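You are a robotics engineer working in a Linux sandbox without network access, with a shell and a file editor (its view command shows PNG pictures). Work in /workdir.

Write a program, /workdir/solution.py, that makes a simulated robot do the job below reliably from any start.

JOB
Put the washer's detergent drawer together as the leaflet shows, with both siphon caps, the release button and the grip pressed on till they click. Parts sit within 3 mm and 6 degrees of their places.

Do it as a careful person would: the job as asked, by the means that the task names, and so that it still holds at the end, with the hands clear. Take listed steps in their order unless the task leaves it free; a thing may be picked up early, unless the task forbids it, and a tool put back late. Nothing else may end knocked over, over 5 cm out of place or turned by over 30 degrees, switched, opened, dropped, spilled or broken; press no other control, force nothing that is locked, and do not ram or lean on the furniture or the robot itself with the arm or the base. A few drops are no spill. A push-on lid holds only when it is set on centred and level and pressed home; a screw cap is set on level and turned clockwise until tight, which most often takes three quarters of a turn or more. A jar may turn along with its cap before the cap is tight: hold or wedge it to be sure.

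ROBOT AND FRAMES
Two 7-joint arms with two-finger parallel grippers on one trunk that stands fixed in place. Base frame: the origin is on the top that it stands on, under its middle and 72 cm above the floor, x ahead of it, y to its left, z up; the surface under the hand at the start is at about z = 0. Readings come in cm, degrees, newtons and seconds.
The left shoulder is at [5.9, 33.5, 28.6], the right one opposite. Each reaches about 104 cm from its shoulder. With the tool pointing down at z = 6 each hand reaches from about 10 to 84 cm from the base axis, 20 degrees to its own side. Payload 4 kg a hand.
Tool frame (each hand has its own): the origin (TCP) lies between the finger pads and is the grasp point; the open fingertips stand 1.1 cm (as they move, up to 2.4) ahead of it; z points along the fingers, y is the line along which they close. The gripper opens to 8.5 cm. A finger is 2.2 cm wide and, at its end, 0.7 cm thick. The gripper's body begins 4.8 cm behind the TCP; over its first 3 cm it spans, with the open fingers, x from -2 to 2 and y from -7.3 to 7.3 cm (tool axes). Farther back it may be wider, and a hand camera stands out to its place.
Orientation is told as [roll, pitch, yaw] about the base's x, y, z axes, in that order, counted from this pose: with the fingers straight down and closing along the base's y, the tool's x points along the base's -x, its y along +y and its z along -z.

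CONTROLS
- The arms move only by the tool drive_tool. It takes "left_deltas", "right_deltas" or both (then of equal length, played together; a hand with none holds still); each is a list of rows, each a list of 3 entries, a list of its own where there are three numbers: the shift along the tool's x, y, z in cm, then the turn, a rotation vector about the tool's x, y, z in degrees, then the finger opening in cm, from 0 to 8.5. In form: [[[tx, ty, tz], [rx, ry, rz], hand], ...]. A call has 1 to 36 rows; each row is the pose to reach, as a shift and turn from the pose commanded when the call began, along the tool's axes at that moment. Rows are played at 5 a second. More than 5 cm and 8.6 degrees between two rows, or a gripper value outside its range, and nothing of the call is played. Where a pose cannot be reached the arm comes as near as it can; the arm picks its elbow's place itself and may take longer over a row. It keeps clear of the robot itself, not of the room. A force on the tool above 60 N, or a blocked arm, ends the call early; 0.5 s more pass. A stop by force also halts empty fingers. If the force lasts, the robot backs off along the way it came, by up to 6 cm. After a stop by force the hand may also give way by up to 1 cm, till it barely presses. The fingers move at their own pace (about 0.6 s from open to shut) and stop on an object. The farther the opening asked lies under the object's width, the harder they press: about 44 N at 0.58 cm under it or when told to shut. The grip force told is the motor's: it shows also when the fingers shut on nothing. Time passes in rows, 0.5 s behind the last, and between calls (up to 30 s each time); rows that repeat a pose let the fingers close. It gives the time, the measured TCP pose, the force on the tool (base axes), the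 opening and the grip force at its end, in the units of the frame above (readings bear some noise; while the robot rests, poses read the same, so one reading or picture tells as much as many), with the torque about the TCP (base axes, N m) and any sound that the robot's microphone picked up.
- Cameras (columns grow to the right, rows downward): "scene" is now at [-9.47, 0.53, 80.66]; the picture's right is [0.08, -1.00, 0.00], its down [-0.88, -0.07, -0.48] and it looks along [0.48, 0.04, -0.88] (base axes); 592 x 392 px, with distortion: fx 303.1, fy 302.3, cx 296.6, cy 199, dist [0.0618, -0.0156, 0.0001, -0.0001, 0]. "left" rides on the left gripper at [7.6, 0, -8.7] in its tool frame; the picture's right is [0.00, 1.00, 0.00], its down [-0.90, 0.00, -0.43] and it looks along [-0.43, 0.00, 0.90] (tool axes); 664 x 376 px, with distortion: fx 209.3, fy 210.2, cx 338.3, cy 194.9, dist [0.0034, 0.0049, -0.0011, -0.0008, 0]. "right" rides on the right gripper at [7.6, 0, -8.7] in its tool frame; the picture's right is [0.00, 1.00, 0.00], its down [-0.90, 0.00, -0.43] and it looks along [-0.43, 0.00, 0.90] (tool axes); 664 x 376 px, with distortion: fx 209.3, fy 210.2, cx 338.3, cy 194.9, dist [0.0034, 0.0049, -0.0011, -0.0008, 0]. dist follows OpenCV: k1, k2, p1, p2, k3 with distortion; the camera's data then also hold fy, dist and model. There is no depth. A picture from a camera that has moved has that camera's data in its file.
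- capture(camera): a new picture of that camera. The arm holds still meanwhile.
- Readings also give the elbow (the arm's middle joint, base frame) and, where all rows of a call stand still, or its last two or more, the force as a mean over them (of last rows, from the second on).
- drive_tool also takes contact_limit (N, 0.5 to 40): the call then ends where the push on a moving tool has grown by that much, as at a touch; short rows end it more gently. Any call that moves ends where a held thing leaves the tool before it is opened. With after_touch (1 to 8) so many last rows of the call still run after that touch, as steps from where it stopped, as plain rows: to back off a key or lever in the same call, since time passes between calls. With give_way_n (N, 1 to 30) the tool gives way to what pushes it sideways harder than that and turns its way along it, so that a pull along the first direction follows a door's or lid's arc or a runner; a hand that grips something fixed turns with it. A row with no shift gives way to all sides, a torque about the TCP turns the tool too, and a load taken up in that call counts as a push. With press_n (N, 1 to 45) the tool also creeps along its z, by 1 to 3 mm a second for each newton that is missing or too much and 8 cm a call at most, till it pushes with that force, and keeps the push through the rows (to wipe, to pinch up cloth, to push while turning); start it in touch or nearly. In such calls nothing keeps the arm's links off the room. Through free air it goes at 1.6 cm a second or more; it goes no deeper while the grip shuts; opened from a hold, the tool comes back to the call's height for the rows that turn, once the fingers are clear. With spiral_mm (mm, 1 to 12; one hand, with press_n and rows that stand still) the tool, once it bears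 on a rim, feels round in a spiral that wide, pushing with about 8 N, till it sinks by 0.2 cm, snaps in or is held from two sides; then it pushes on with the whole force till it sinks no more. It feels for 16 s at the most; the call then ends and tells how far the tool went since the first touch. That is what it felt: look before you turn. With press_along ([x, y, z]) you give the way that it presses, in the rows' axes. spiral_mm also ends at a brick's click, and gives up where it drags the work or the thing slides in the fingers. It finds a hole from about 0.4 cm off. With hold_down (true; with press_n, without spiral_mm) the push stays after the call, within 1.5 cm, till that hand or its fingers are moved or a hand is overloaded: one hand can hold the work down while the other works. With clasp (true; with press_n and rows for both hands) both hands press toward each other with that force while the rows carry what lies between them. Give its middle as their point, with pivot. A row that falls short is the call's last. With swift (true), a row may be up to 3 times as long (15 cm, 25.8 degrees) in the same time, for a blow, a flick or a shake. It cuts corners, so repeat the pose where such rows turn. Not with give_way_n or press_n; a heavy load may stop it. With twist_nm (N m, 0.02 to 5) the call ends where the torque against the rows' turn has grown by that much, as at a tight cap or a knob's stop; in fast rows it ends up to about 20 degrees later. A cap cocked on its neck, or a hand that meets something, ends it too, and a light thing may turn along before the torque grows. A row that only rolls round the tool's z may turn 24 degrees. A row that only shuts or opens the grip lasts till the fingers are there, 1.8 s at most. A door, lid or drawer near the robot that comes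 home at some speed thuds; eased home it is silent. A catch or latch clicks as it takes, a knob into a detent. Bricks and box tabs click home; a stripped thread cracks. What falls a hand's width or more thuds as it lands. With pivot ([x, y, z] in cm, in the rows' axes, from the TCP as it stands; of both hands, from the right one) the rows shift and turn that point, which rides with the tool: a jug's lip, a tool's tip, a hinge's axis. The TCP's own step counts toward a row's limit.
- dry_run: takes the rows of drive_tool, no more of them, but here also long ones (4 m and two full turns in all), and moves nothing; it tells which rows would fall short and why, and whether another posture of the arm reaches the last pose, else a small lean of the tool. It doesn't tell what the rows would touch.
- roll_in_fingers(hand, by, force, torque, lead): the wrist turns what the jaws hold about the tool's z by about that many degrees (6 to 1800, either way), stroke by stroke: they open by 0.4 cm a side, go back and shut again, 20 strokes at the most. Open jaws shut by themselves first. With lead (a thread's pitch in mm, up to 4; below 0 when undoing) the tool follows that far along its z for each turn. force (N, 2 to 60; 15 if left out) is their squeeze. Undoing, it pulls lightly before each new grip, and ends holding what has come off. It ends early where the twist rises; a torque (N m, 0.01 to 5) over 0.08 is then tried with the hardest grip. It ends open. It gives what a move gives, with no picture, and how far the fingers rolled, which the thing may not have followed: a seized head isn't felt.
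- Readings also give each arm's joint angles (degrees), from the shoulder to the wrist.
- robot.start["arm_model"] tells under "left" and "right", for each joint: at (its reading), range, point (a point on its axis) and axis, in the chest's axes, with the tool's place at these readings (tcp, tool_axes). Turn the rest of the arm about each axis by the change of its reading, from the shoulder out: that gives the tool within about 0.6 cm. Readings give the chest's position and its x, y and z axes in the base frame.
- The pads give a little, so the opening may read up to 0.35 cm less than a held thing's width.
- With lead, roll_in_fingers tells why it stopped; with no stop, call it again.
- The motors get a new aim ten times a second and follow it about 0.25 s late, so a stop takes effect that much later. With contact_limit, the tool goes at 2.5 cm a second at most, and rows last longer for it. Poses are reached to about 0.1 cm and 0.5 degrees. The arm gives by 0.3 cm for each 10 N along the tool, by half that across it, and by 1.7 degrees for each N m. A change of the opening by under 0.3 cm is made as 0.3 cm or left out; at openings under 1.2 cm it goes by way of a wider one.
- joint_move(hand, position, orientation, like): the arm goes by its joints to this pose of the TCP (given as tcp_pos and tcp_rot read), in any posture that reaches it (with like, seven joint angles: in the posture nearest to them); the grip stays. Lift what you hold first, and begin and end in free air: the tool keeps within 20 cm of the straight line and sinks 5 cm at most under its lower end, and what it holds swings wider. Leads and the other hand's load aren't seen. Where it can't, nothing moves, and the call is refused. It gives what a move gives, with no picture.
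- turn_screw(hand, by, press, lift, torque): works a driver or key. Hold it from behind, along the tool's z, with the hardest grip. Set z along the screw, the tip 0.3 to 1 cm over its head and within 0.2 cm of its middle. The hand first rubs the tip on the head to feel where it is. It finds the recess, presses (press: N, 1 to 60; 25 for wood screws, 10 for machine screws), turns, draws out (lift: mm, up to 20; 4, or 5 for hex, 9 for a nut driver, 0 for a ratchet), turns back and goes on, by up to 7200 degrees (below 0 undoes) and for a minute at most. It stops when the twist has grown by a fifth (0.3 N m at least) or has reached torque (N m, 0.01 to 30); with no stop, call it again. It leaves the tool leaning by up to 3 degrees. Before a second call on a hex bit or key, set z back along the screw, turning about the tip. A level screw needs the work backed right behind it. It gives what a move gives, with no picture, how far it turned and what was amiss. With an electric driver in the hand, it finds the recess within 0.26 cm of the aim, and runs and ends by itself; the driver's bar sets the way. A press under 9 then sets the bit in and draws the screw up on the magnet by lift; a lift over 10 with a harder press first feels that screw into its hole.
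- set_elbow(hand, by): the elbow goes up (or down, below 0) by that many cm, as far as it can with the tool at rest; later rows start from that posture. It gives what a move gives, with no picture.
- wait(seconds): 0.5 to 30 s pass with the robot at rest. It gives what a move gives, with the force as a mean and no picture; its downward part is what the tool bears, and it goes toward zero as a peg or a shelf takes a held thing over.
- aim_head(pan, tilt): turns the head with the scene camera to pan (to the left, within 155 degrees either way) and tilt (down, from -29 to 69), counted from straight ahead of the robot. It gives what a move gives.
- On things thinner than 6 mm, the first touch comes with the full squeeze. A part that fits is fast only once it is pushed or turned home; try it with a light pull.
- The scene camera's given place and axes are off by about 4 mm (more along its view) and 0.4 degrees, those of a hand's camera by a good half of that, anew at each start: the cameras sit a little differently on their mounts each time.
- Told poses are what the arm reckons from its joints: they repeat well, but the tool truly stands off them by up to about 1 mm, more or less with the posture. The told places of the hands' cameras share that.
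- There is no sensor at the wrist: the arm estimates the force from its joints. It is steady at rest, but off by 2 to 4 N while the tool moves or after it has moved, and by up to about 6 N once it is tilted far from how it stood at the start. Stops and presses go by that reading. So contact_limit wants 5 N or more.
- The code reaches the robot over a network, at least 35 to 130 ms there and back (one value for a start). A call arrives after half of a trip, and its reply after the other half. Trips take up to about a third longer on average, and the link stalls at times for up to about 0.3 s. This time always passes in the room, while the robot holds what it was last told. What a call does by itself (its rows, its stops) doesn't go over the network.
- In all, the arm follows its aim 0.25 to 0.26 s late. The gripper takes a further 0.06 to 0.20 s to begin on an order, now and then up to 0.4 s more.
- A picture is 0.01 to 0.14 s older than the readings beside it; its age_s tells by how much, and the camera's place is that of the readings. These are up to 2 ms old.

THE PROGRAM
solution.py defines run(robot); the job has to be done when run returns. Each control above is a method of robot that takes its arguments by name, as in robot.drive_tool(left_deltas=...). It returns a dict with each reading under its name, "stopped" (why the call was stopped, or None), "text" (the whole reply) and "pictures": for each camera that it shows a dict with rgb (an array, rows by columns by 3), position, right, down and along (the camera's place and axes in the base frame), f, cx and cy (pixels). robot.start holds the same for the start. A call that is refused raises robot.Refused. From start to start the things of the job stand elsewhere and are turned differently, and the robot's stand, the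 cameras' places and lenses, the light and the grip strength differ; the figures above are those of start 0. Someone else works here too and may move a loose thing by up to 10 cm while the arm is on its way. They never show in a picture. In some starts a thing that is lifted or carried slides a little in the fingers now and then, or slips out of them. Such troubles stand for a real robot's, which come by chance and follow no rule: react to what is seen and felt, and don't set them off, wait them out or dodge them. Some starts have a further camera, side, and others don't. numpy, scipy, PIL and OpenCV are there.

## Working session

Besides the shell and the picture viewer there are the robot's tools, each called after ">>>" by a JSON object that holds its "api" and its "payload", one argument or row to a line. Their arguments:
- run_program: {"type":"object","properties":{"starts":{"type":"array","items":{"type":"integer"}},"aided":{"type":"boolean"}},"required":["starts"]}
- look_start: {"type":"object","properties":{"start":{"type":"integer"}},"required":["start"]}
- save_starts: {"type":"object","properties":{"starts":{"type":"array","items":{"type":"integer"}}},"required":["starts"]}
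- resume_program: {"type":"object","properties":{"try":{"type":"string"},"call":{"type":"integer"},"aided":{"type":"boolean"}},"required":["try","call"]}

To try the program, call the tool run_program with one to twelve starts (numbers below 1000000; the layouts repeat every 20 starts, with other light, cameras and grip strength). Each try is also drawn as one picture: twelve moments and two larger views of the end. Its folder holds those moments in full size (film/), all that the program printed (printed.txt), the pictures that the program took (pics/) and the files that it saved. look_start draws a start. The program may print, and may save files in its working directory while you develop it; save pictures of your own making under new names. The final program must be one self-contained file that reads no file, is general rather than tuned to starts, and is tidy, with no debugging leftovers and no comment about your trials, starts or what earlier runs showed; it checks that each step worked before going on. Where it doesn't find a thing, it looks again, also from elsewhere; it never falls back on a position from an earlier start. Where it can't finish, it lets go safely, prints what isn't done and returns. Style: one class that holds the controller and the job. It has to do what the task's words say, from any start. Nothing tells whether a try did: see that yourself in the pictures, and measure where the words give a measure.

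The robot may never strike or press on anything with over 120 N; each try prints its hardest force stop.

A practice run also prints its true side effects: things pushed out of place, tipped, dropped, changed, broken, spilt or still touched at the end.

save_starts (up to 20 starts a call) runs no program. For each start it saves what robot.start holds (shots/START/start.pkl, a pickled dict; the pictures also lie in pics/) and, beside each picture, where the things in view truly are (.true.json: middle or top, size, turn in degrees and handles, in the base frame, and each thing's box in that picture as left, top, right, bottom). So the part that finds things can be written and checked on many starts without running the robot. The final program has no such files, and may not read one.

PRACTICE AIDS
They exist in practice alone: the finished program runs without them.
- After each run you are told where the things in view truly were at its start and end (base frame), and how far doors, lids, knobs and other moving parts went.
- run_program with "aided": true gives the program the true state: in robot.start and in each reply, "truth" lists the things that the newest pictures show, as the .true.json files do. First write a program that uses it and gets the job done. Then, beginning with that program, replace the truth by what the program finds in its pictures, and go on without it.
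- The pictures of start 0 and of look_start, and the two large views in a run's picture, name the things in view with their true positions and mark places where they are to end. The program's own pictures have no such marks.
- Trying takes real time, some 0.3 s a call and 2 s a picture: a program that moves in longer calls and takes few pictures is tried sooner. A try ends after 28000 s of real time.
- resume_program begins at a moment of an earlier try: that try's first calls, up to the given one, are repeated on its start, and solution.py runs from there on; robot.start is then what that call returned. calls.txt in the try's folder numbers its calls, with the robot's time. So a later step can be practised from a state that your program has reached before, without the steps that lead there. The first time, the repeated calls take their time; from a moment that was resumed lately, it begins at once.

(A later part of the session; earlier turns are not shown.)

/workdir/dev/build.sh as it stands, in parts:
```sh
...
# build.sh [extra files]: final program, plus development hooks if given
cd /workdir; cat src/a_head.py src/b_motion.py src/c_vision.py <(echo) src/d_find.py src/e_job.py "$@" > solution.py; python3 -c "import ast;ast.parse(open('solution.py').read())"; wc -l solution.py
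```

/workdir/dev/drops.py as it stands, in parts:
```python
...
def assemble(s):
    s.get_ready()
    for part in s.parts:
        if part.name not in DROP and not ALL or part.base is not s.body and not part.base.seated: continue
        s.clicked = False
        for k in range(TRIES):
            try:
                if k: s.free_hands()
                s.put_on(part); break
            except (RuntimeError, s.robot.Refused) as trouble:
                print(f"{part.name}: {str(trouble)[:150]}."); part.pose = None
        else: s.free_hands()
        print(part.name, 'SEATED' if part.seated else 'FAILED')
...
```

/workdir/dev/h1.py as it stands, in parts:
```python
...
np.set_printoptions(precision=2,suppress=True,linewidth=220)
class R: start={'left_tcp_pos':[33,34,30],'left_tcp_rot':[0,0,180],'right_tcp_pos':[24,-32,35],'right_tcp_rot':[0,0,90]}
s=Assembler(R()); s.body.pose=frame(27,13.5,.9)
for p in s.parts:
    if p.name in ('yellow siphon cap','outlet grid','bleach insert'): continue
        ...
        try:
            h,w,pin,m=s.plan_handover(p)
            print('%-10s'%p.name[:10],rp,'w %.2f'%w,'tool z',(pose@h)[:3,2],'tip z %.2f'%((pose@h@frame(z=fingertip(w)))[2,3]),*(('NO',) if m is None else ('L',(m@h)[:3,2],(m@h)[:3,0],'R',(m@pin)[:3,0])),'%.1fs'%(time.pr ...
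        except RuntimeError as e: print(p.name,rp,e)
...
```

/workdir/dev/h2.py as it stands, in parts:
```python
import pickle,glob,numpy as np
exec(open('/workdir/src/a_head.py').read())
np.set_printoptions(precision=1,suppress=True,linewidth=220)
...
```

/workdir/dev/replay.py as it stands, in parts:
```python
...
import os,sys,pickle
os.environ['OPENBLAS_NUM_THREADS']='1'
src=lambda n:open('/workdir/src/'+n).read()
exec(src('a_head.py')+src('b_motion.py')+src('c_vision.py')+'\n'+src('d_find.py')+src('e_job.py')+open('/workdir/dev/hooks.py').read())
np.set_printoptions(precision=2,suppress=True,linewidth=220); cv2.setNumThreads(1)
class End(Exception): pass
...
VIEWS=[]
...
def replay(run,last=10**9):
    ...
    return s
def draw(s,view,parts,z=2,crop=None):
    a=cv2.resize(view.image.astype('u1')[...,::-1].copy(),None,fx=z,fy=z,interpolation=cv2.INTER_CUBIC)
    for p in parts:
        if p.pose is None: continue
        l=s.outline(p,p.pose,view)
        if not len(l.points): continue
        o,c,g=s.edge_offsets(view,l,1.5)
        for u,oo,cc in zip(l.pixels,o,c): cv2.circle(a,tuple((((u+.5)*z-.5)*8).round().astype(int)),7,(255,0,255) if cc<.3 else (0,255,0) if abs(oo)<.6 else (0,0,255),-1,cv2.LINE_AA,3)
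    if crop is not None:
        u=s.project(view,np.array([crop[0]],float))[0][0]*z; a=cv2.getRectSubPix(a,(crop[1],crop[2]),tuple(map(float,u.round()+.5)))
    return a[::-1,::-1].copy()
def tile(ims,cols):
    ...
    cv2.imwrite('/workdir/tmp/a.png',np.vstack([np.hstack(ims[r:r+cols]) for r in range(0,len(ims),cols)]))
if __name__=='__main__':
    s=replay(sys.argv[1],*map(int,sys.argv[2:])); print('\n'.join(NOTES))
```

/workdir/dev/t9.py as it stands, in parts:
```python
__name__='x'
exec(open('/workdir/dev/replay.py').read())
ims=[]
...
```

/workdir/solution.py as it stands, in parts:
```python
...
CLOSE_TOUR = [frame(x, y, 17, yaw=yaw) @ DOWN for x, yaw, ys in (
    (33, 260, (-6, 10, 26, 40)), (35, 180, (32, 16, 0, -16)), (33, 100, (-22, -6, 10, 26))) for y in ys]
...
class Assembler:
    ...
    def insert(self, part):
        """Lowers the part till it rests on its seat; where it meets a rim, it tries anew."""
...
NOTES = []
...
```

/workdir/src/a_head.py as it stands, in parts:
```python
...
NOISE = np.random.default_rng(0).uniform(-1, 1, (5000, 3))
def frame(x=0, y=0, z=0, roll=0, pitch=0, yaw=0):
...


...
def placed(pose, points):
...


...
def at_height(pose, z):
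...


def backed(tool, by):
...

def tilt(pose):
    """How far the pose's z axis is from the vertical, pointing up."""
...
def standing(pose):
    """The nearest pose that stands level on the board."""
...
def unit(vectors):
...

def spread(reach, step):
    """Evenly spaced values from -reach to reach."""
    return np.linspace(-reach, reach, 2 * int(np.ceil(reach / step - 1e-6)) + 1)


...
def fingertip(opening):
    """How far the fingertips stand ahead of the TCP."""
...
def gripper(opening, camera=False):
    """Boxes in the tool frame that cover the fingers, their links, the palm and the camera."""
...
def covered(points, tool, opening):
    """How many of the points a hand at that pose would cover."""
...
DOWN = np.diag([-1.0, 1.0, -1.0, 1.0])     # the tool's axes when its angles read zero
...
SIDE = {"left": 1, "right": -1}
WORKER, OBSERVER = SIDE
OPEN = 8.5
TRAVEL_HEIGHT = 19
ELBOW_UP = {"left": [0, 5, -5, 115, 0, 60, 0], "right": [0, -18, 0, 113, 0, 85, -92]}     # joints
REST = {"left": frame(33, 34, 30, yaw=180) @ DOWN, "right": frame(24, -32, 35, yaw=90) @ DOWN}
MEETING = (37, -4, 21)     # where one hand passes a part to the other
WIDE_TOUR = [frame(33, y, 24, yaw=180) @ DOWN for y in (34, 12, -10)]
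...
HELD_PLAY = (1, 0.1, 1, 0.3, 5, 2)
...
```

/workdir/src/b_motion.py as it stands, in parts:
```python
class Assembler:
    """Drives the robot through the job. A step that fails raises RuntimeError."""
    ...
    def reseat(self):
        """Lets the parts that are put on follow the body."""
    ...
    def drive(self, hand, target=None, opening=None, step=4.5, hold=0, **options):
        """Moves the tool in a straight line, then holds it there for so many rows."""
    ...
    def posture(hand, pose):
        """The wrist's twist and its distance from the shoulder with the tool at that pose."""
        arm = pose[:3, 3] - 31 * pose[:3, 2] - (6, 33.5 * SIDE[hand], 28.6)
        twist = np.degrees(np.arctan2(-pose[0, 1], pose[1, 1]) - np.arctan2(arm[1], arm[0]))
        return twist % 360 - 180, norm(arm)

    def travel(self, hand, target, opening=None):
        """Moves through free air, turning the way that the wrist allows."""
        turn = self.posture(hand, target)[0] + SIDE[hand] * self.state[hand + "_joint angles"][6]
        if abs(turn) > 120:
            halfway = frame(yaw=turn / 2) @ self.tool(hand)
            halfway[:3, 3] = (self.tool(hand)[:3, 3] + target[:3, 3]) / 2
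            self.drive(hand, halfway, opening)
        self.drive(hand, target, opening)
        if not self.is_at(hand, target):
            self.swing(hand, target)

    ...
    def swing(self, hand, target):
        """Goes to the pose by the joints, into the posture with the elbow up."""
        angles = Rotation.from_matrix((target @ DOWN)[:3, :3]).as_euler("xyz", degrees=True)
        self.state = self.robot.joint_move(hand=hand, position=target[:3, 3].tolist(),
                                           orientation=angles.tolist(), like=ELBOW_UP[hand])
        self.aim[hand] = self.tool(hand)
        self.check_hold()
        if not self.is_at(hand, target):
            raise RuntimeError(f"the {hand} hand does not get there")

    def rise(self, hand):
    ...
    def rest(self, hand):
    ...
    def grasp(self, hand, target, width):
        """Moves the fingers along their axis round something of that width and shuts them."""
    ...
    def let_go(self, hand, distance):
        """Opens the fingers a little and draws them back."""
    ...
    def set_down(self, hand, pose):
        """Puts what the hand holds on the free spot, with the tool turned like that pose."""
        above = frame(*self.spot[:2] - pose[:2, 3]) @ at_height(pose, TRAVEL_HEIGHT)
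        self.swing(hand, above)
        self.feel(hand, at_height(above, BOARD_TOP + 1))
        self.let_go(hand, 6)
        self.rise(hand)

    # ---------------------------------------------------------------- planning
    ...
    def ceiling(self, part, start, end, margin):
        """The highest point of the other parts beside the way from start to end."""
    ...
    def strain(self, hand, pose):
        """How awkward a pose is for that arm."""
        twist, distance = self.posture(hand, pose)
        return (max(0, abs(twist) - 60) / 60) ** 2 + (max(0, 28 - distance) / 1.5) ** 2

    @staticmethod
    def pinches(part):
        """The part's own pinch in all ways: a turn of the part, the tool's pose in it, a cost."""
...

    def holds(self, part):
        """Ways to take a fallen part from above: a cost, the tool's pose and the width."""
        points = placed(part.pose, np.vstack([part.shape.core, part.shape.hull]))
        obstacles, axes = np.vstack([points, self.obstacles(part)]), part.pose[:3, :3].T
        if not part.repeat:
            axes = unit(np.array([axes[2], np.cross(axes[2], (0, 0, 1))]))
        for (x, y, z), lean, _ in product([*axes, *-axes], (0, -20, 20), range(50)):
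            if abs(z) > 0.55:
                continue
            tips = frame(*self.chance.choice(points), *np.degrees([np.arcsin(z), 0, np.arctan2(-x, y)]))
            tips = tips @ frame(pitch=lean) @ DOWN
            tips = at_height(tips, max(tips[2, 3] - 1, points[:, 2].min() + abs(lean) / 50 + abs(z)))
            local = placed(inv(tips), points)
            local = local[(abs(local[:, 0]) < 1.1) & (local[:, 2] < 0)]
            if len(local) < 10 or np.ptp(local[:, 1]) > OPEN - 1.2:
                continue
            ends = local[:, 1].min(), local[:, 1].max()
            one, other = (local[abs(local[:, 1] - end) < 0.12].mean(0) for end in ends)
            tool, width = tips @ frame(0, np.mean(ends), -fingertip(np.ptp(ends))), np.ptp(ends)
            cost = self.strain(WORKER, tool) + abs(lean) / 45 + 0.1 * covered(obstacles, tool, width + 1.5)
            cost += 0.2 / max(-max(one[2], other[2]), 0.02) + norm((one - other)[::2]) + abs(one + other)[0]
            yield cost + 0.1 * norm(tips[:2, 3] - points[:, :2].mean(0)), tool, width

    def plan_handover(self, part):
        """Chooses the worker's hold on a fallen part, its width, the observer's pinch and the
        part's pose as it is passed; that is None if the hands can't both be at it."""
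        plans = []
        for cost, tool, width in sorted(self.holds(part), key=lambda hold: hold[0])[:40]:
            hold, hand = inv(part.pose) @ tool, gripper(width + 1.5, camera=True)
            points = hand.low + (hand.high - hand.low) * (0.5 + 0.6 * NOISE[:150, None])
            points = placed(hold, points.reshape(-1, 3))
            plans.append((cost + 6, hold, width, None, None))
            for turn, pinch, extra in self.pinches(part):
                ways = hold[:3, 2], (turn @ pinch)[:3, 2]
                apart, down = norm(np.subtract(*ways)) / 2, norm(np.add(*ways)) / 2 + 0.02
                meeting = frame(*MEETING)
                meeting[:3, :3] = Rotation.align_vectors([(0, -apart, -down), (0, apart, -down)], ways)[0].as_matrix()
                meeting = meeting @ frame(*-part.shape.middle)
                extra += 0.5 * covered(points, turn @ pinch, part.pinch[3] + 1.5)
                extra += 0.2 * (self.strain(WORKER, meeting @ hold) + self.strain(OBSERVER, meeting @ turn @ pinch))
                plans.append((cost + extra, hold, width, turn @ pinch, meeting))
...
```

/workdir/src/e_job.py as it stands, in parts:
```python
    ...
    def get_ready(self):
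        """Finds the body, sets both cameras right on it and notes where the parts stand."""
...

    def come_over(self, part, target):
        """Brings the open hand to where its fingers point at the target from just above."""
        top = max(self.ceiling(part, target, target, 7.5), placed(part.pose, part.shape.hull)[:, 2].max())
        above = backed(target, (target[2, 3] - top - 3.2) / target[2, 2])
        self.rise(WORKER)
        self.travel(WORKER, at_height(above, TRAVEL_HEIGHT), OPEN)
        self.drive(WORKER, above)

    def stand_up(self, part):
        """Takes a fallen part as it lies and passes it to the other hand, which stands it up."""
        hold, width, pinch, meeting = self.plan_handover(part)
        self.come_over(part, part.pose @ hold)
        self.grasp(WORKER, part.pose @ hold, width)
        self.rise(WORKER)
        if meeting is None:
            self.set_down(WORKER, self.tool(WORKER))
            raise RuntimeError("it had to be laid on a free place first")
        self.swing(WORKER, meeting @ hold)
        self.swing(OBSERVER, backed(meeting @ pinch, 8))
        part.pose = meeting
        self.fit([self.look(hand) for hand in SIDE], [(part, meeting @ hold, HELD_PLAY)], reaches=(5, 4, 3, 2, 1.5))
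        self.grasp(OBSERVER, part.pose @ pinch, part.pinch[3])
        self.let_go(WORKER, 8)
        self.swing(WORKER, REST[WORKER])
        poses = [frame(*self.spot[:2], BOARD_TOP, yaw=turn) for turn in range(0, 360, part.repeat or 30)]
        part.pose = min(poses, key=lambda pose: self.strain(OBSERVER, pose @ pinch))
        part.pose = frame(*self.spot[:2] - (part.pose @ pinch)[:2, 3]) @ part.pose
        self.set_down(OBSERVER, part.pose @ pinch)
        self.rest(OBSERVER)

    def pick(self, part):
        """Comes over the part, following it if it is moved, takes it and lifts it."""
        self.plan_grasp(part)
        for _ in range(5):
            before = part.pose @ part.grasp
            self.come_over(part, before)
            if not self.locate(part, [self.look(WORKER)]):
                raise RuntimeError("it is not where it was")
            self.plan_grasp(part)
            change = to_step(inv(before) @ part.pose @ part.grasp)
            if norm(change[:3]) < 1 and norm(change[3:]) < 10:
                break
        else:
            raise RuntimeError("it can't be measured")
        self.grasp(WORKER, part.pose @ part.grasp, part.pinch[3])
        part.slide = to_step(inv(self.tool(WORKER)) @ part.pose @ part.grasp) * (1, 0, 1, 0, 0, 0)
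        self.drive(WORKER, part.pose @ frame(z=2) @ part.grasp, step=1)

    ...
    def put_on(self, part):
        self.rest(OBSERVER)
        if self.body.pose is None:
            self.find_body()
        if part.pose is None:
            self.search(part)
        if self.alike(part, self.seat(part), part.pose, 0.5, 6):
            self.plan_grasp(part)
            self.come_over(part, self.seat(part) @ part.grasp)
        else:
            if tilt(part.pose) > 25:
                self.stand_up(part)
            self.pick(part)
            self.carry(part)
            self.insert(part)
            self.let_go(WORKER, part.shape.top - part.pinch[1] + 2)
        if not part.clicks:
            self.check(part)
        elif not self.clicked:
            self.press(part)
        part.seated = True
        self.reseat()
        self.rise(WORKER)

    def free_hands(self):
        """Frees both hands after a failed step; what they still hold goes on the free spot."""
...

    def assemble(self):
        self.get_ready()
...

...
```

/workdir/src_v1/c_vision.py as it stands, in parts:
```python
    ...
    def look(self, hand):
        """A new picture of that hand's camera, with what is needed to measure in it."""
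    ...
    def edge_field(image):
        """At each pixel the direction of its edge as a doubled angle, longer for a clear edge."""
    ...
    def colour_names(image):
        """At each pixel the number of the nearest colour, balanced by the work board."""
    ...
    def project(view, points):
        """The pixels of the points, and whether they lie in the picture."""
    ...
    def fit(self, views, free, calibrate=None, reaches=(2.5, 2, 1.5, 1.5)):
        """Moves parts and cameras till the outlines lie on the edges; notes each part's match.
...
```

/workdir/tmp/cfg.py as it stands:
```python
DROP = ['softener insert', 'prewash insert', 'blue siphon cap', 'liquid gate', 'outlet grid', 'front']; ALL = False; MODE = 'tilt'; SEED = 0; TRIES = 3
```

```bash
cd /workdir && python3 - <<'EOF'
import re
def sub(f,a,b):
    s=open(f).read(); assert s.count(a)==1,(f,a,s.count(a)); open(f,'w').write(s.replace(a,b))
A,B,E='src/a_head.py','src/b_motion.py','src/e_job.py'
sub(A,'''ELBOW_UP = {"left": [0, 5, -5, 115, 0, 60, 0], "right": [0, -18, 0, 113, 0, 85, -92]}     # joints
''','''UPPER_ARM, FOREARM, HAND = 42.1, 31.4, 31
''')
sub(A,'MEETING = (37, -4, 21) ','MEETING = (35, 6, 26) ')
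sub(A,'''def spread(reach''','''def wrapped(angle):
    return (angle + 180) % 360 - 180


def spread(reach''')
sub(B,'''        """The wrist's twist and its distance from the shoulder with the tool at that pose."""
        arm = pose[:3, 3] - 31 * pose[:3, 2] - (6, 33.5 * SIDE[hand], 28.6)
        twist = np.degrees(np.arctan2(-pose[0, 1], pose[1, 1]) - np.arctan2(arm[1], arm[0]))
        return twist % 360 - 180, norm(arm)
''','''        """The arm's joint angles with the tool at that pose and the elbow straight up."""
        x, y, z = pose[:3, 3] - HAND * pose[:3, 2] - (6, 33 * SIDE[hand], 28.6)
        cosine = (x * x + y * y + z * z - UPPER_ARM ** 2 - FOREARM ** 2) / (2 * UPPER_ARM * FOREARM)
        pan, bend = np.arctan2(y, x), np.arccos(np.clip(cosine, -1, 1))
        lift = np.arctan2(np.hypot(x, y), z)
        lift -= np.arctan2(FOREARM * np.sin(bend), UPPER_ARM + FOREARM * cosine)
        forearm = Rotation.from_euler("ZY", [pan, lift + bend])
        wrist = forearm.inv() * Rotation.from_matrix(pose[:3, :3] * (-1, -1, 1))
        angles = np.degrees([-pan, lift, 0, bend, *wrist.as_euler("ZYZ")])
        angles[::2] *= SIDE[hand]
        return angles
''')
sub(B,'''        turn = self.posture(hand, target)[0] + SIDE[hand] * self.state[hand + "_joint angles"][6]
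''','''        twist = wrapped(self.posture(hand, target)[4::2].sum())
        turn = SIDE[hand] * (self.state[hand + "_joint angles"][6] - twist)
''')
sub(B,'''        self.state = self.robot.joint_move(hand=hand, position=target[:3, 3].tolist(),
                                           orientation=angles.tolist(), like=ELBOW_UP[hand])
''','''        self.state = self.robot.joint_move(
            hand=hand, position=target[:3, 3].tolist(), orientation=angles.tolist(),
            like=self.posture(hand, target).tolist())
''')
sub(B,'''        twist, distance = self.posture(hand, pose)
        return (max(0, abs(twist) - 60) / 60) ** 2 + (max(0, 28 - distance) / 1.5) ** 2
''','''        bend, roll, pitch, twist = self.posture(hand, pose)[3:]
        excess = np.array([abs(wrapped(roll + twist)) - 60, bend - 138, pitch - 105]).clip(0)
        return norm(excess / (60, 2.8, 4)) ** 2
''')
s=open(B).read()
i=s.index('    def holds(self, part):')
s=s[:i]+'''    def holds(self, part):
        """Ways to take a fallen part from above: a cost, the tool's pose and the width."""
        points = placed(part.pose, np.vstack([part.shape.core, part.shape.hull]))
        obstacles, axes = np.vstack([points, self.obstacles(part)]), part.pose[:3, :3].T
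        if not part.repeat:
            axes = unit(np.array([axes[2], np.cross(axes[2], (0, 0, 1))]))
        axes = axes[abs(axes[:, 2]) < 0.55]
        for (x, y, z), lean, _ in product([*axes, *-axes], (0, -20, 20), range(50)):
            roll, yaw = np.degrees([np.arcsin(z), np.arctan2(-x, y)])
            tips = frame(*self.chance.choice(points), roll, 0, yaw) @ frame(pitch=lean) @ DOWN
            lowest = points[:, 2].min() + abs(lean) / 50 + abs(z)
            tips = at_height(tips, max(tips[2, 3] - 1, lowest))
            between = placed(inv(tips), points)
            between = between[(abs(between[:, 0]) < 1.1) & (between[:, 2] < 0)]
            if len(between) < 10 or np.ptp(between[:, 1]) > OPEN - 1.2:
                continue
            ends = between[:, 1].min(), between[:, 1].max()
            touches = [between[abs(between[:, 1] - end) < 0.12] for end in ends]
            one, other = (touch.mean(0) for touch in touches)
            width = np.ptp(ends)
            tool = tips @ frame(0, np.mean(ends), -fingertip(width))
            cost = (self.strain(WORKER, tool) + abs(lean) / 45
                    + 0.1 * covered(obstacles, tool, width + 1.5)
                    + 0.1 * norm(tips[:2, 3] - points[:, :2].mean(0))
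                    + 0.2 / max(-max(one[2], other[2]), 0.02)
                    + 0.2 / max(min(np.ptp(touch[:, 2]) for touch in touches), 0.2)
                    + norm((one - other)[::2]) + abs(one + other)[0])
            yield cost, tool, width

    @staticmethod
    def meeting_pose(part, hold, pinch):
        """The part's pose when the worker has it by the hold and the observer by the pinch,
        each reaching in from its own side."""
        ways = [hold[:3, 2] - pinch[:3, 2] + 0.01 * hold[:3, 1],
                hold[:3, 2] + pinch[:3, 2] - 0.01 * hold[:3, 0]]
        pose = frame(*MEETING)
        pose[:3, :3] = Rotation.align_vectors(-np.eye(3)[1:], unit(np.array(ways)))[0].as_matrix()
        return pose @ frame(*-part.shape.middle)

    def plan_handover(self, part):
        """Chooses the worker's hold on a fallen part, its width and the observer's pinch.

        The pinch is None if the hands can't both be at the part.
        """
        plans = []
        for cost, tool, width in sorted(self.holds(part), key=lambda hold: hold[0])[:40]:
            hold, hand = inv(part.pose) @ tool, gripper(width + 1.5, camera=True)
            points = hand.low + (hand.high - hand.low) * (0.5 + 0.6 * NOISE[:150, None])
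            points = placed(hold, points.reshape(-1, 3))
            plans.append((cost + 6, hold, width, None))
            for turn, pinch, extra in self.pinches(part):
                meeting = self.meeting_pose(part, hold, turn @ pinch)
                extra += 0.5 * covered(points, turn @ pinch, part.pinch[3] + 1.5)
                extra += 0.2 * self.strain(WORKER, meeting @ hold)
                extra += 0.2 * self.strain(OBSERVER, meeting @ turn @ pinch)
                plans.append((cost + extra, hold, width, turn @ pinch))
        if not plans:
            raise RuntimeError("it can't be taken as it lies")
        return min(plans, key=lambda plan: plan[0])[1:]
'''
open(B,'w').write(s)
s=open(E).read()
i,j=s.index('    def come_over('),s.index('    def pick(')
s=s[:i]+'''    def come_over(self, part, target):
        """Brings the open hand to where its fingers point at the target from just above."""
        top = placed(part.pose, part.shape.hull)[:, 2].max()
        top = max(top, self.ceiling(part, target, target, 7.5))
        above = backed(target, (target[2, 3] - top - 3.2) / target[2, 2])
        self.rise(WORKER)
        self.travel(WORKER, at_height(above, TRAVEL_HEIGHT), OPEN)
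        self.drive(WORKER, above)

    def stand_up(self, part):
        """Takes a fallen part as it lies and passes it to the other hand, which stands it up."""
        hold, width, pinch = self.plan_handover(part)
        self.come_over(part, part.pose @ hold)
        self.grasp(WORKER, part.pose @ hold, width)
        self.rise(WORKER)
        if pinch is None:
            self.set_down(WORKER, self.tool(WORKER))
            raise RuntimeError("it had to be laid on a free place first")
        part.pose = self.meeting_pose(part, hold, pinch)
        self.swing(WORKER, part.pose @ hold)
        self.swing(OBSERVER, backed(part.pose @ pinch, 8))
        self.fit([self.look(hand) for hand in SIDE], [(part, part.pose @ hold, HELD_PLAY)],
                 reaches=(5, 4, 3, 2, 1.5))
        self.grasp(OBSERVER, part.pose @ pinch, part.pinch[3])
        self.let_go(WORKER, 8)
        self.swing(WORKER, REST[WORKER])
        poses = [frame(*self.spot[:2], yaw=turn) for turn in range(0, 360, part.repeat or 30)]
        pose = min(poses, key=lambda pose: self.strain(OBSERVER, pose @ pinch))
        self.set_down(OBSERVER, pose @ pinch)
        part.pose = standing(self.tool(OBSERVER) @ inv(pinch))
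        self.swing(OBSERVER, REST[OBSERVER])

'''+s[j:]
s=s.replace('''        self.rest(OBSERVER)
        if self.body.pose is None:
''','''        if part.pose is None:
            self.free_hands()
        self.rest(OBSERVER)
        if self.body.pose is None:
''')
i=s.index('    def assemble(')
s=s[:i]+'''    def attempt(self, what, step, *arguments):
        """Runs a step and tells whether it worked."""
        try:
            step(*arguments)
        except (RuntimeError, self.robot.Refused) as trouble:
            print(f"Trouble with the {what}: {trouble}.")
            return False
        return True

    def assemble(self):
        self.get_ready()
        for part in self.parts:
            self.clicked = False
            for _ in range(6):
                if self.attempt(part.name, self.put_on, part):
                    break
                part.pose = None
            else:
                raise RuntimeError(f"the {part.name} could not be put on")

    def run(self):
        if self.attempt("job", self.assemble):
            print("The drawer is put together.")
        else:
            self.attempt("hands", self.free_hands)
            print("Not put on:", ", ".join(part.name for part in self.parts if not part.seated))


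def run(robot):
    Assembler(robot).run()
'''
open(E,'w').write(s)
sub(B,'''        self.let_go(hand, 6)
        self.rise(hand)
''','''        self.let_go(hand, 6)
        self.drive(hand, above)
''')
sub(E,'''        self.reseat()
        self.rise(WORKER)
''','''        self.reseat()
        self.rise(WORKER)
        self.rest(OBSERVER)
''')
s=open('dev/drops.py').read()
i=s.index('        for k in range(TRIES)')
s=s[:i]+'''        for k in range(TRIES):
            if s.attempt(part.name, s.put_on, part): break
            part.pose = None
        else: s.free_hands()
        print(part.name, 'SEATED' if part.seated else 'FAILED')
Assembler.assemble = assemble
'''
open('dev/drops.py','w').write(s)
s=open('dev/h1.py').read()
s=s.replace('h,w,pin,m=s.plan_handover(p)','h,w,pin=s.plan_handover(p); m=None if pin is None else s.meeting_pose(p,h,pin)').replace("'L',(m@h)[:3,2],(m@h)[:3,0],'R',(m@pin)[:3,0]","'L',s.posture('left',m@h).round(),'R',s.posture('right',backed(m@pin,8)).round()").replace("'tool z',(pose@h)[:3,2],","'lean %.0f'%(180-tilt(pose@h)),")
s=s.replace("for p in s.parts:","print([s.posture(h,REST[h]) for h in SIDE])\nfor p in s.parts:")
open('dev/h1.py','w').write(s)
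EOF
python3 dev/h1.py
```

```text
[array([ -2.12,  -3.92,   0.  , 111.72,   0.  ,  72.19,   2.12]), array([  3.18, -18.37,  -0.  , 113.04,   0.  ,  85.33, -93.18])]
softener i (90, 0) w 6.40 lean 0 tip z 4.69 L [  5.  10.   0. 127. -58.  56. 125.] R [ 19.   5.  -0. 115. -53.  57.  10.] 1.0s
softener i (0, 90) w 4.05 lean 0 tip z 6.17 L [   3.    6.    0.  124.  -54.   62. -151.] R [ 19.   5.  -0. 115. -53.  57. 100.] 0.7s
softener i (180, 0) w 6.40 lean 0 tip z 4.76 L [ -14.   48.    0.  135.  -77.   89. -177.] R [ -4.  47.  -0. 136. -86.  90.  93.] 0.6s
softener i (-90, 0) w 6.40 lean 0 tip z 4.38 L [  5.  11.   0. 126. -58.  56. -55.] R [ 19.   5.  -0. 116. -54.  56.  10.] 0.9s
prewash in (90, 0) w 6.44 lean 0 tip z 1.24 L [  9.  11.   0. 126. -61.  53. 123.] R [ 20.   5.  -0. 115. -53.  56. -79.] 0.9s
prewash in (0, 90) w 5.08 lean 0 tip z 2.82 L [  8.   9.   0. 125. -59.  55. 121.] R [ 20.   5.  -0. 115. -53.  56.  11.] 0.9s
prewash in (180, 0) w 6.44 lean 0 tip z 5.05 L [ -13.   47.    0.  135.  -77.   90. -178.] R [  -3.   47.   -0.  136.  -87.   90. -177.] 0.9s
prewash in (-90, 0) w 6.44 lean 0 tip z 3.64 L [  6.   9.   0. 124. -56.  58. -60.] R [ 20.   5.  -0. 116. -54.  55. 101.] 1.0s
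blue sipho (90, 0) w 4.66 lean 0 tip z 1.28 L [  8.   8.   0. 125. -58.  56.  30.] R [ 18.   4.  -0. 115. -53.  58. 101.] 2.8s
blue sipho (0, 90) w 4.66 lean 0 tip z 0.90 L [   9.    9.    0.  124.  -58.   56. -150.] R [ 18.   4.  -0. 114. -52.  58.  99.] 2.7s
blue sipho (180, 0) w 2.12 lean 0 tip z 3.26 L [ -13.   47.    0.  135.  -78.   90. -178.] R [ -6.  47.  -0. 136. -84.  90. 153.] 1.9s
blue sipho (-90, 0) w 4.66 lean 0 tip z 1.89 L [  8.   8.   0. 125. -57.  57.  29.] R [ 18.   4.  -0. 115. -53.  58. 101.] 2.6s
liquid gat (90, 0) w 6.40 lean 0 tip z 0.90 L [  7.   9.   0. 125. -57.  57. 120.] R [ 19.   5.  -0. 115. -53.  57.  10.] 0.9s
liquid gat (0, 90) w 0.40 lean 0 tip z 4.94 L [  2.   9.   0. 125. -55.  59. 123.] R [ 19.   5.  -0. 115. -53.  57. 100.] 0.9s
liquid gat (180, 0) w 6.40 lean 0 tip z 2.78 L [  -9.   47.    0.  136.  -82.   90. -177.] R [ -4.  47.  -0. 136. -86.  90.  93.] 0.8s
liquid gat (-90, 0) w 6.40 lean 0 tip z 0.90 L [  7.   9.   0. 124. -57.  57. -60.] R [ 19.   4.  -0. 115. -54.  56.  10.] 0.9s
release bu (90, 0) w 2.71 lean 0 tip z 1.50 L [  9.   8.   0. 124. -57.  57. 117.] R [ 19.   5.  -0. 114. -53.  58.  10.] 2.7s
release bu (0, 90) w 2.71 lean 0 tip z 1.65 L [  9.   7.   0. 123. -57.  57. 117.] R [ 19.   5.  -0. 114. -53.  58.  10.] 2.7s
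release bu (180, 0) w 1.72 lean 0 tip z 2.62 L [ -13.   47.    0.  135.  -77.   90. -178.] R [ -5.  47.  -0. 136. -85.  90.  93.] 1.9s
release bu (-90, 0) w 2.71 lean 0 tip z 1.21 L [  9.   8.   0. 123. -57.  57. -63.] R [ 19.   4.  -0. 115. -53.  57.  10.] 2.7s
front      (90, 0) w 6.40 lean 0 tip z 1.07 L [  7.  17.   0. 114. -56.  58.  29.] R [ 17.   2.  -0. 113. -51.  60.   9.] 0.4s
front      (0, 90) w 1.20 lean 0 tip z 15.41 L [ -3.   4.   0. 119. -49.  70. 116.] R [ 16.   4.  -0. 112. -51.  61.  99.] 0.5s
front      (180, 0) w 1.20 lean 0 tip z 5.71 L [ -15.   49.    0.  136.  -76.   89. -175.] R [  -9.   47.   -0.  136.  -81.   90. -177.] 0.4s
front      (-90, 0) w 6.40 lean 0 tip z 0.90 L [  7.  18.   0. 113. -56.  58.  28.] R [ 15.   3.  -0. 115. -52.  60.  11.] 0.4s
grip       (90, 0) w 1.50 lean 0 tip z 1.67 L [  6.  13.   0. 116. -55.  59.  28.] R [ 19.   5.  -0. 116. -54.  56.  11.] 0.6s
grip       (0, 90) w 2.20 lean 0 tip z 9.08 L [  3.   5.   0. 122. -53.  63. 117.] R [ 19.   5.  -0. 115. -53.  57. 100.] 0.8s
grip       (180, 0) w 2.20 lean 0 tip z 1.40 L [-12.  41.   0. 136. -78.  91. 176.] R [  -3.   47.   -0.  136.  -86.   90. -177.] 0.6s
grip       (-90, 0) w 1.50 lean 0 tip z 1.19 L [  7.  14.   0. 117. -55.  58.  28.] R [ 19.   5.  -0. 116. -54.  56.  11.] 0.6s
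```

```bash
cd /workdir && python3 - <<'EOF'
def sub(f,a,b):
    s=open(f).read(); assert s.count(a)==1,(f,a,s.count(a)); open(f,'w').write(s.replace(a,b))
B='src/b_motion.py'
sub(B,'''        ways = [hold[:3, 2] - pinch[:3, 2] + 0.01 * hold[:3, 1],
                hold[:3, 2] + pinch[:3, 2] - 0.01 * hold[:3, 0]]
''','''        ways = [hold[:3, 2] - pinch[:3, 2] + 0.01 * hold[:3, 0],
                hold[:3, 2] + pinch[:3, 2] + 0.01 * hold[:3, 1]]
''')
sub(B,'''        excess = np.array([abs(wrapped(roll + twist)) - 60, bend - 138, pitch - 105]).clip(0)
        return norm(excess / (60, 2.8, 4)) ** 2
''','''        excess = np.abs([wrapped(roll + twist), bend, pitch, twist]) - (60, 138, 105, 160)
        return norm(excess.clip(0) / (60, 2.8, 4, 5)) ** 2
''')
sub(B,'''0.2 / max(min(np.ptp(touch[:, 2]) for touch in touches), 0.2)''','''0.2 / np.clip(min(np.ptp(touch[:, 2]) for touch in touches), 0.2, 0.7)''')
sub(B,'''cost = (self.strain(WORKER, tool) + abs(lean) / 45
''','''cost = (self.strain(WORKER, tool) + abs(lean) / 45 + 0.03 * width
''')
EOF
python3 dev/h1.py | grep -E "180|blue|rele"; dev/build.sh dev/hooks.py dev/drops.py tmp/cfg.py
```

```text
softener i (180, 0) w 6.40 lean 20 tip z 4.97 L [-13.  37.   0. 135. -76.  82. -10.] R [ -2.  33.  -0. 135. -85.  81.  77.] 0.6s
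prewash in (180, 0) w 6.44 lean 0 tip z 5.05 L [-13.  39.   0. 135. -76.  84.  -9.] R [ -3.  37.  -0. 136. -86.  83.  -9.] 0.9s
blue sipho (90, 0) w 2.12 lean 0 tip z 1.00 L [  6.  10.   0. 126. -58.  56. 124.] R [ 18.   4.  -0. 115. -53.  58.  11.] 2.7s
blue sipho (0, 90) w 2.09 lean 0 tip z 0.90 L [  7.   9.   0. 126. -58.  56. 122.] R [ 18.   4.  -0. 115. -53.  58.  41.] 2.7s
blue sipho (180, 0) w 2.12 lean 0 tip z 4.06 L [-13.  38.   0. 135. -76.  84. 114.] R [ -5.  38.  -0. 137. -84.  83.  -4.] 1.9s
blue sipho (-90, 0) w 2.12 lean 0 tip z 0.90 L [  6.  10.   0. 126. -58.  56. -56.] R [ 18.   4.  -0. 114. -52.  58.   9.] 2.6s
liquid gat (180, 0) w 6.40 lean 0 tip z 2.78 L [ -8.  39.   0. 136. -81.  83.  84.] R [ -4.  38.  -0. 137. -86.  83.  -6.] 0.8s
release bu (90, 0) w 2.71 lean 0 tip z 1.50 L [  9.   7.   0. 123. -57.  56. 117.] R [ 19.   4.  -0. 115. -53.  57.  11.] 2.9s
release bu (0, 90) w 2.71 lean 0 tip z 1.65 L [  9.   7.   0. 123. -56.  57. 117.] R [ 19.   4.  -0. 115. -53.  57.  11.] 2.8s
release bu (180, 0) w 1.72 lean 0 tip z 2.62 L [-12.  38.   0. 135. -77.  84. 115.] R [ -5.  38.  -0. 137. -85.  83.  -4.] 2.0s
release bu (-90, 0) w 2.71 lean 0 tip z 1.21 L [  9.   8.   0. 123. -57.  57. -63.] R [ 19.   5.  -0. 114. -53.  58.  10.] 2.8s
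front      (180, 0) w 1.20 lean 0 tip z 5.71 L [-13.  36.   0. 133. -75.  85. -12.] R [ -8.  38.  -0. 135. -81.  83. -10.] 0.4s
grip       (180, 0) w 2.20 lean 0 tip z 1.40 L [-12.  45.   0. 135. -77.  83.  -2.] R [ -3.  37.  -0. 136. -86.  83.  -9.] 0.6s
1185 solution.py
```

>>> {"api": "run_program", "payload": {
  "starts": [21]
}}

```text
start 21: the program ran to its end; ended at 973 s after 546 calls; force stops 0; side effects: none; picture: runs/018_start21/film.png
truly, at the start (base frame, cm): softener insert middle [40.7, 30.5, 3.7], turned -90.0 degrees; bleach insert middle [40.7, 13.0, 3.7], turned -90.0 degrees; prewash insert middle [40.7, -16.5, 4.0], turned -90.0 degrees; liquid gate middle [30.5, -14.0, 4.2], turned -90.0 degrees; outlet grid middle [30.5, -20.0, 4.2], turned -90.0 degrees; dispenser front middle [26.3, 33.0, 4.7], turned -90.0 degrees; blue siphon cap middle [41.0, 21.5, 3.3], turned -90.0 degrees; yellow siphon cap middle [41.0, 4.8, 3.3], turned -90.0 degrees; release button middle [21.5, -17.0, 2.5], turned -90.0 degrees; dispenser grip middle [36.5, 40.0, 1.8], turned -90.0 degrees; detergent drawer leaflet middle [57.4, 13.8, 13.3], turned -90.0 degrees; blue sun tee middle [52.7, -38.1, 3.5], its own corners (two of the hem, then the upper outer ends) [[43.5, -35.9, 0.5], [61.7, -34.0, 0.6], [57.6, -37.5, 0.5], [48.8, -39.3, 0.5]], the middle of its top edge [59.1, -41.1, 1.5], 19% lying open; laundry tray middle [52.5, -37.0, 2.5], turned -180.0 degrees; dispenser body middle [27.0, 14.0, 3.4], turned -90.0 degrees; blue work board middle [31.5, 10.0, 1.1], turned -90.0 degrees
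truly, at the end (base frame, cm): softener insert middle [30.4, -3.9, 3.7], turned -76.0 degrees; bleach insert middle [40.7, 13.0, 3.7], turned -90.0 degrees; prewash insert middle [23.6, 22.2, 4.4], turned 90.0 degrees; liquid gate middle [23.5, 13.6, 4.6], turned -90.0 degrees; outlet grid middle [31.0, -5.5, 5.3], turned -107.0 degrees; dispenser front middle [40.7, 0.6, 4.3], turned 114.0 degrees; blue siphon cap middle [41.0, 21.5, 3.3], turned -90.0 degrees; yellow siphon cap middle [40.7, 5.0, 3.4], turned -90.0 degrees; release button middle [21.5, -17.0, 2.5], turned -90.0 degrees; dispenser grip middle [36.5, 40.0, 1.8], turned -90.0 degrees; blue work board middle [31.5, 10.0, 1.1], turned -90.0 degrees; dispenser body middle [26.9, 14.6, 3.4], turned -90.0 degrees; detergent drawer leaflet middle [57.5, 13.8, 13.3], turned -90.0 degrees; blue sun tee middle [52.7, -38.1, 3.5], its own corners (two of the hem, then the upper outer ends) [[43.5, -35.9, 0.5], [61.7, -34.0, 0.6], [57.6, -37.5, 0.5], [48.8, -39.3, 0.5]], the middle of its top edge [59.1, -41.1, 1.5], 19% lying open; laundry tray middle [52.5, -37.0, 2.5], turned -180.0 degrees
Trouble with the softener insert: let fall.
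Trouble with the softener insert: the fingers missed it.
Trouble with the softener insert: the fingers missed it.
softener insert FAILED
Trouble with the prewash insert: let fall.
prewash insert SEATED
Trouble with the liquid gate: let fall.
Trouble with the liquid gate: it slipped out of the left hand.
liquid gate SEATED
Trouble with the outlet grid: let fall.
Trouble with the outlet grid: it was not found.
Trouble with the outlet grid: the fingers missed it.
outlet grid FAILED
Trouble with the front: let fall.
Trouble with the front: the fingers met something on their way.
Trouble with the front: the fingers missed it.
front FAILED
The drawer is put together.
cpu 213 pecks {}
```

```bash
cd /workdir && cut -c1-200 runs/018_start21/notes.txt | grep -v " feel \| locate .* 3 \|put_on RAISED\| held "; ls runs/018_start21/pics | wc -l
```

```text
 45.1 #18 mounts [-0.2  -0.01 -0.02 -0.01  0.11 -0.08] [ 0.16  0.25 -0.   -0.1   0.17 -0.2 ]
 61.8 #23 locate softener insert 1 0.8 [40.62 30.54  0.93 -0.02  0.05  0.08]
117.6 #64 search softener insert 0.39 middle [30.75 -4.68  6.05] up [-0.97 -0.23  0.1 ] x [-0.13  0.81  0.57] spot [39. -2.]
117.6 #64 handover width 4.05 hold [ 3.65 -2.44  2.17] [-0.57  0.82 -0.  ] [-0.  0.  1.] pinch [ 0.  0. -1.] [0. 1. 0.]
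151.7 #71 stand_up RAISED the fingers missed it
187.3 #103 search softener insert 0.39 middle [30.61 -4.38  5.99] up [-0.97 -0.23  0.1 ] x [ 0.17 -0.89 -0.43] spot [39. -2.]
187.3 #103 handover width 6.4 hold [0.   3.93 2.4 ] [ 0.   -0.99 -0.11] [1. 0. 0.] pinch [ 0.  0. -1.] [-0. -1.  0.]
223.7 #111 stand_up RAISED the fingers missed it
238.4 #121 locate prewash insert 1 0.87 [ 40.66 -16.36   0.89   0.06  -0.01  -0.05]
289.8 #162 search prewash insert 0.7 middle [23.13 -7.28  5.18] up [-0.71 -0.07  0.7 ] x [-0.69 -0.07 -0.72] spot [39. -2.]
289.8 #162 handover width 5.08 hold [-4.42  0.    4.  ] [ 0.91  0.   -0.41] [0. 1. 0.] pinch [ 0.  0. -1.] [ 1. -0.  0.]
367.2 #188 stood up prewash insert
371.2 #191 locate prewash insert 1 0.89 [38.94 -1.95  0.9   0.03 -0.   -0.13]
399.5 #213 check prewash insert 0.61 [ 0.06 -0.03 -0.02 -0.02 -0.13  0.08]
404.3 #215 == done prewash insert
408.4 #218 locate liquid gate 1 0.53 [ 30.44 -13.92   0.9   -0.04   0.    -0.14]
460.2 #259 search liquid gate 0.68 middle [29.71 -2.61  5.35] up [-0.41 -0.84  0.36] x [0.52 0.11 0.85] spot [39.  -1.5]
460.2 #259 handover width 4.4 hold [3.64 0.59 2.2 ] [-0.91 -0.42  0.  ] [-0.  0.  1.] pinch [ 0.  0. -1.] [-0. -1.  0.]
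492.1 #268 stand_up RAISED it slipped out of the left hand
525.9 #299 search liquid gate 0.72 middle [44.45 -3.2   1.27] up [-1.   -0.01  0.02] x [-0.01  1.   -0.01] spot [ 39.  -10.5]
525.9 #299 handover width 6.4 hold [-0.   -1.52  2.71] [-0.    1.   -0.02] [-1.  0.  0.] pinch [ 0.  0. -1.] [0. 1. 0.]
599.9 #324 stood up liquid gate
605.2 #327 locate liquid gate 1 0.47 [ 38.97 -10.5    0.9    0.01   0.     0.08]
632.0 #349 check liquid gate 0.42 [ 0.01  0.06  0.01 -0.    0.08 -0.55]
635.9 #351 == done liquid gate
640.0 #354 locate outlet grid 1 0.48 [ 30.45 -19.95   0.9    0.04   0.    -0.67]
690.0 #395 search RAISED it was not found
744.1 #426 search outlet grid 0.18 middle [12.26  1.5   8.67] up [-0.09  0.96  0.27] x [ 0.61 -0.16  0.78] spot [39.  -1.5]
744.1 #426 handover width 4.4 hold [ 3.62 -0.8   2.2 ] [-0.81  0.59 -0.  ] [-0.  0.  1.] pinch [ 0.  0. -1.] [-0. -1.  0.]
773.4 #433 stand_up RAISED the fingers missed it
785.4 #443 locate front 1 0.52 [26.23 32.98  0.9   0.09  0.05 -0.12]
836.2 #484 search front 0.25 middle [34.79 -3.92  6.1 ] up [ 0.26  0.85 -0.45] x [ 0.79 -0.46 -0.41] spot [37.5  1.5]
836.2 #484 handover width 6.4 hold [7.68 0.29 3.3 ] [0.46 0.89 0.  ] [ 0.  0. -1.] pinch [ 0.  0. -1.] [0. 1. 0.]
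869.2 #490 stand_up RAISED the fingers met something on their way
905.0 #522 search front 0.39 middle [34.4  -5.27  5.06] up [-0.32 -0.88  0.36] x [ 0.79 -0.46 -0.41] spot [37.5  1.5]
905.0 #522 handover width 6.5 hold [-4.43  1.78  3.25] [ 0.44 -0.9   0.  ] [-0.  0.  1.] pinch [ 0.  0. -1.] [-0. -1.  0.]
953.5 #538 stand_up RAISED the fingers missed it
288
```

```bash
cd /workdir && cat > dev/s1.py <<'EOF'
"""state before each search of a logged stress try -> tmp/search_RUN.pkl"""
import sys; sys.path.insert(0,'/workdir/dev')
import os,pickle
os.environ['OPENBLAS_NUM_THREADS']='1'
run=sys.argv[1]
code=open(f'/workdir/runs/{run}/solution.py').read()
exec(code)
rp=open('/workdir/dev/replay.py').read(); exec(rp[rp.index('np.set_printoptions'):rp.index("if __name__")])
CASES=[]
_search=Assembler.search
def search(s,part):
    known={p.name:(None if p.pose is None else p.pose.copy(),p.seated) for p in [s.body]+s.parts}
    try: _search(s,part)
    finally:
        vs=VIEWS[-len(CLOSE_TOUR):]
        CASES.append(dict(run=run,name=part.name,known=known,found=part.pose,match=part.match,views=[dict(hand=v.hand,lens={k:x for k,x in v.lens.items() if k!='rgb'},pose=v.pose,told=v.told,grippers=v.grippers) for v in vs],mount=s.mount))
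Assembler.search=search
s=replay(run); print(NOTES[-1],len(CASES))
pickle.dump(CASES,open(f'/workdir/tmp/search_{run}.pkl','wb'))
EOF
ls runs/018_start21 | head; nproc; (time python3 dev/s1.py 018_start21) 2>&1 | tail -5
```

```text
calls.txt
film
film.png
log.pkl
notes.txt
pics
printed.txt
solution.py
2
FileNotFoundError: [Errno 2] No such file or directory: '/workdir/runs/<function run at 0x7f6d2c2ffa60>/log.pkl'

real	0m0.699s
user	0m0.506s
sys	0m0.089s
```

```bash
cd /workdir && sed -i 's/^run=sys.argv/RUN=sys.argv/; s/{run}/{RUN}/g; s/run=run,/run=RUN,/; s/replay(run)/replay(RUN)/' dev/s1.py && (time python3 dev/s1.py 018_start21) 2>&1 | tail -5 | cut -c1-200
```

```text
969.6 #543 feel True [0.08 0.02 7.98]  9

real	3m34.359s
user	3m17.857s
sys	0m10.734s
```

```bash
cd /workdir && cat > dev/s2.py <<'EOF'
"""search cases offline: load(RUN) -> cases; setup(case) -> s, part, views"""
import sys,os,pickle,time
os.environ['OPENBLAS_NUM_THREADS']='1'
src=lambda n:open('/workdir/src/'+n).read()
exec(src('a_head.py')+src('b_motion.py')+src('c_vision.py')+'\n'+src('d_find.py')+src('e_job.py'))
rp=open('/workdir/dev/replay.py').read(); exec(rp[rp.index('def draw'):rp.index("if __name__")])
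np.set_printoptions(precision=2,suppress=True,linewidth=220); cv2.setNumThreads(1)
def load(r): return pickle.load(open(f'/workdir/tmp/search_{r}.pkl','rb'))
def setup(c):
    class R: start={'left_tcp_pos':[33,34,30],'left_tcp_rot':[0,0,180],'right_tcp_pos':[24,-32,35],'right_tcp_rot':[0,0,90]}
    s=Assembler(R()); s.mount=c['mount']
    for p in [s.body]+s.parts: p.pose,p.seated=c['known'][p.name]
    part=[p for p in s.parts if p.name==c['name']][0]; part.pose=None
    views=[]
    for v in c['views']:
        im=np.float32(cv2.imdecode(v['lens']['png'],1))
        views.append(SimpleNamespace(**v,image=im,glare=0,edges=s.edge_field(im),colours=s.colour_names(im)))
    s.tour=lambda poses:views
    return s,part,views
def show(s,part,views,at=None,n=6,w=420,h=330,cols=3,z=3):
    at=placed(part.pose,part.shape.middle) if at is None else np.array(at,float)
    vs=sorted([v for v in views if s.project(v,at[None])[1][0]],key=lambda v:norm(v.pose[:3,3]-at))[:n]
    return [draw(s,v,[part],z,(at,w,h)) for v in vs]
EOF
cat > tmp/t.py <<'EOF'
exec(open('/workdir/dev/s2.py').read())
C=load('018_start21'); ims=[]
for k in (0,5,7):
    s,p,v=setup(C[k]); p.pose=C[k]['found']; ims+=show(s,p,v,at=(31,-4.5,4),n=3,z=2.5)
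tile(ims,3)
EOF
python3 tmp/t.py
```

```text
(no output)
```

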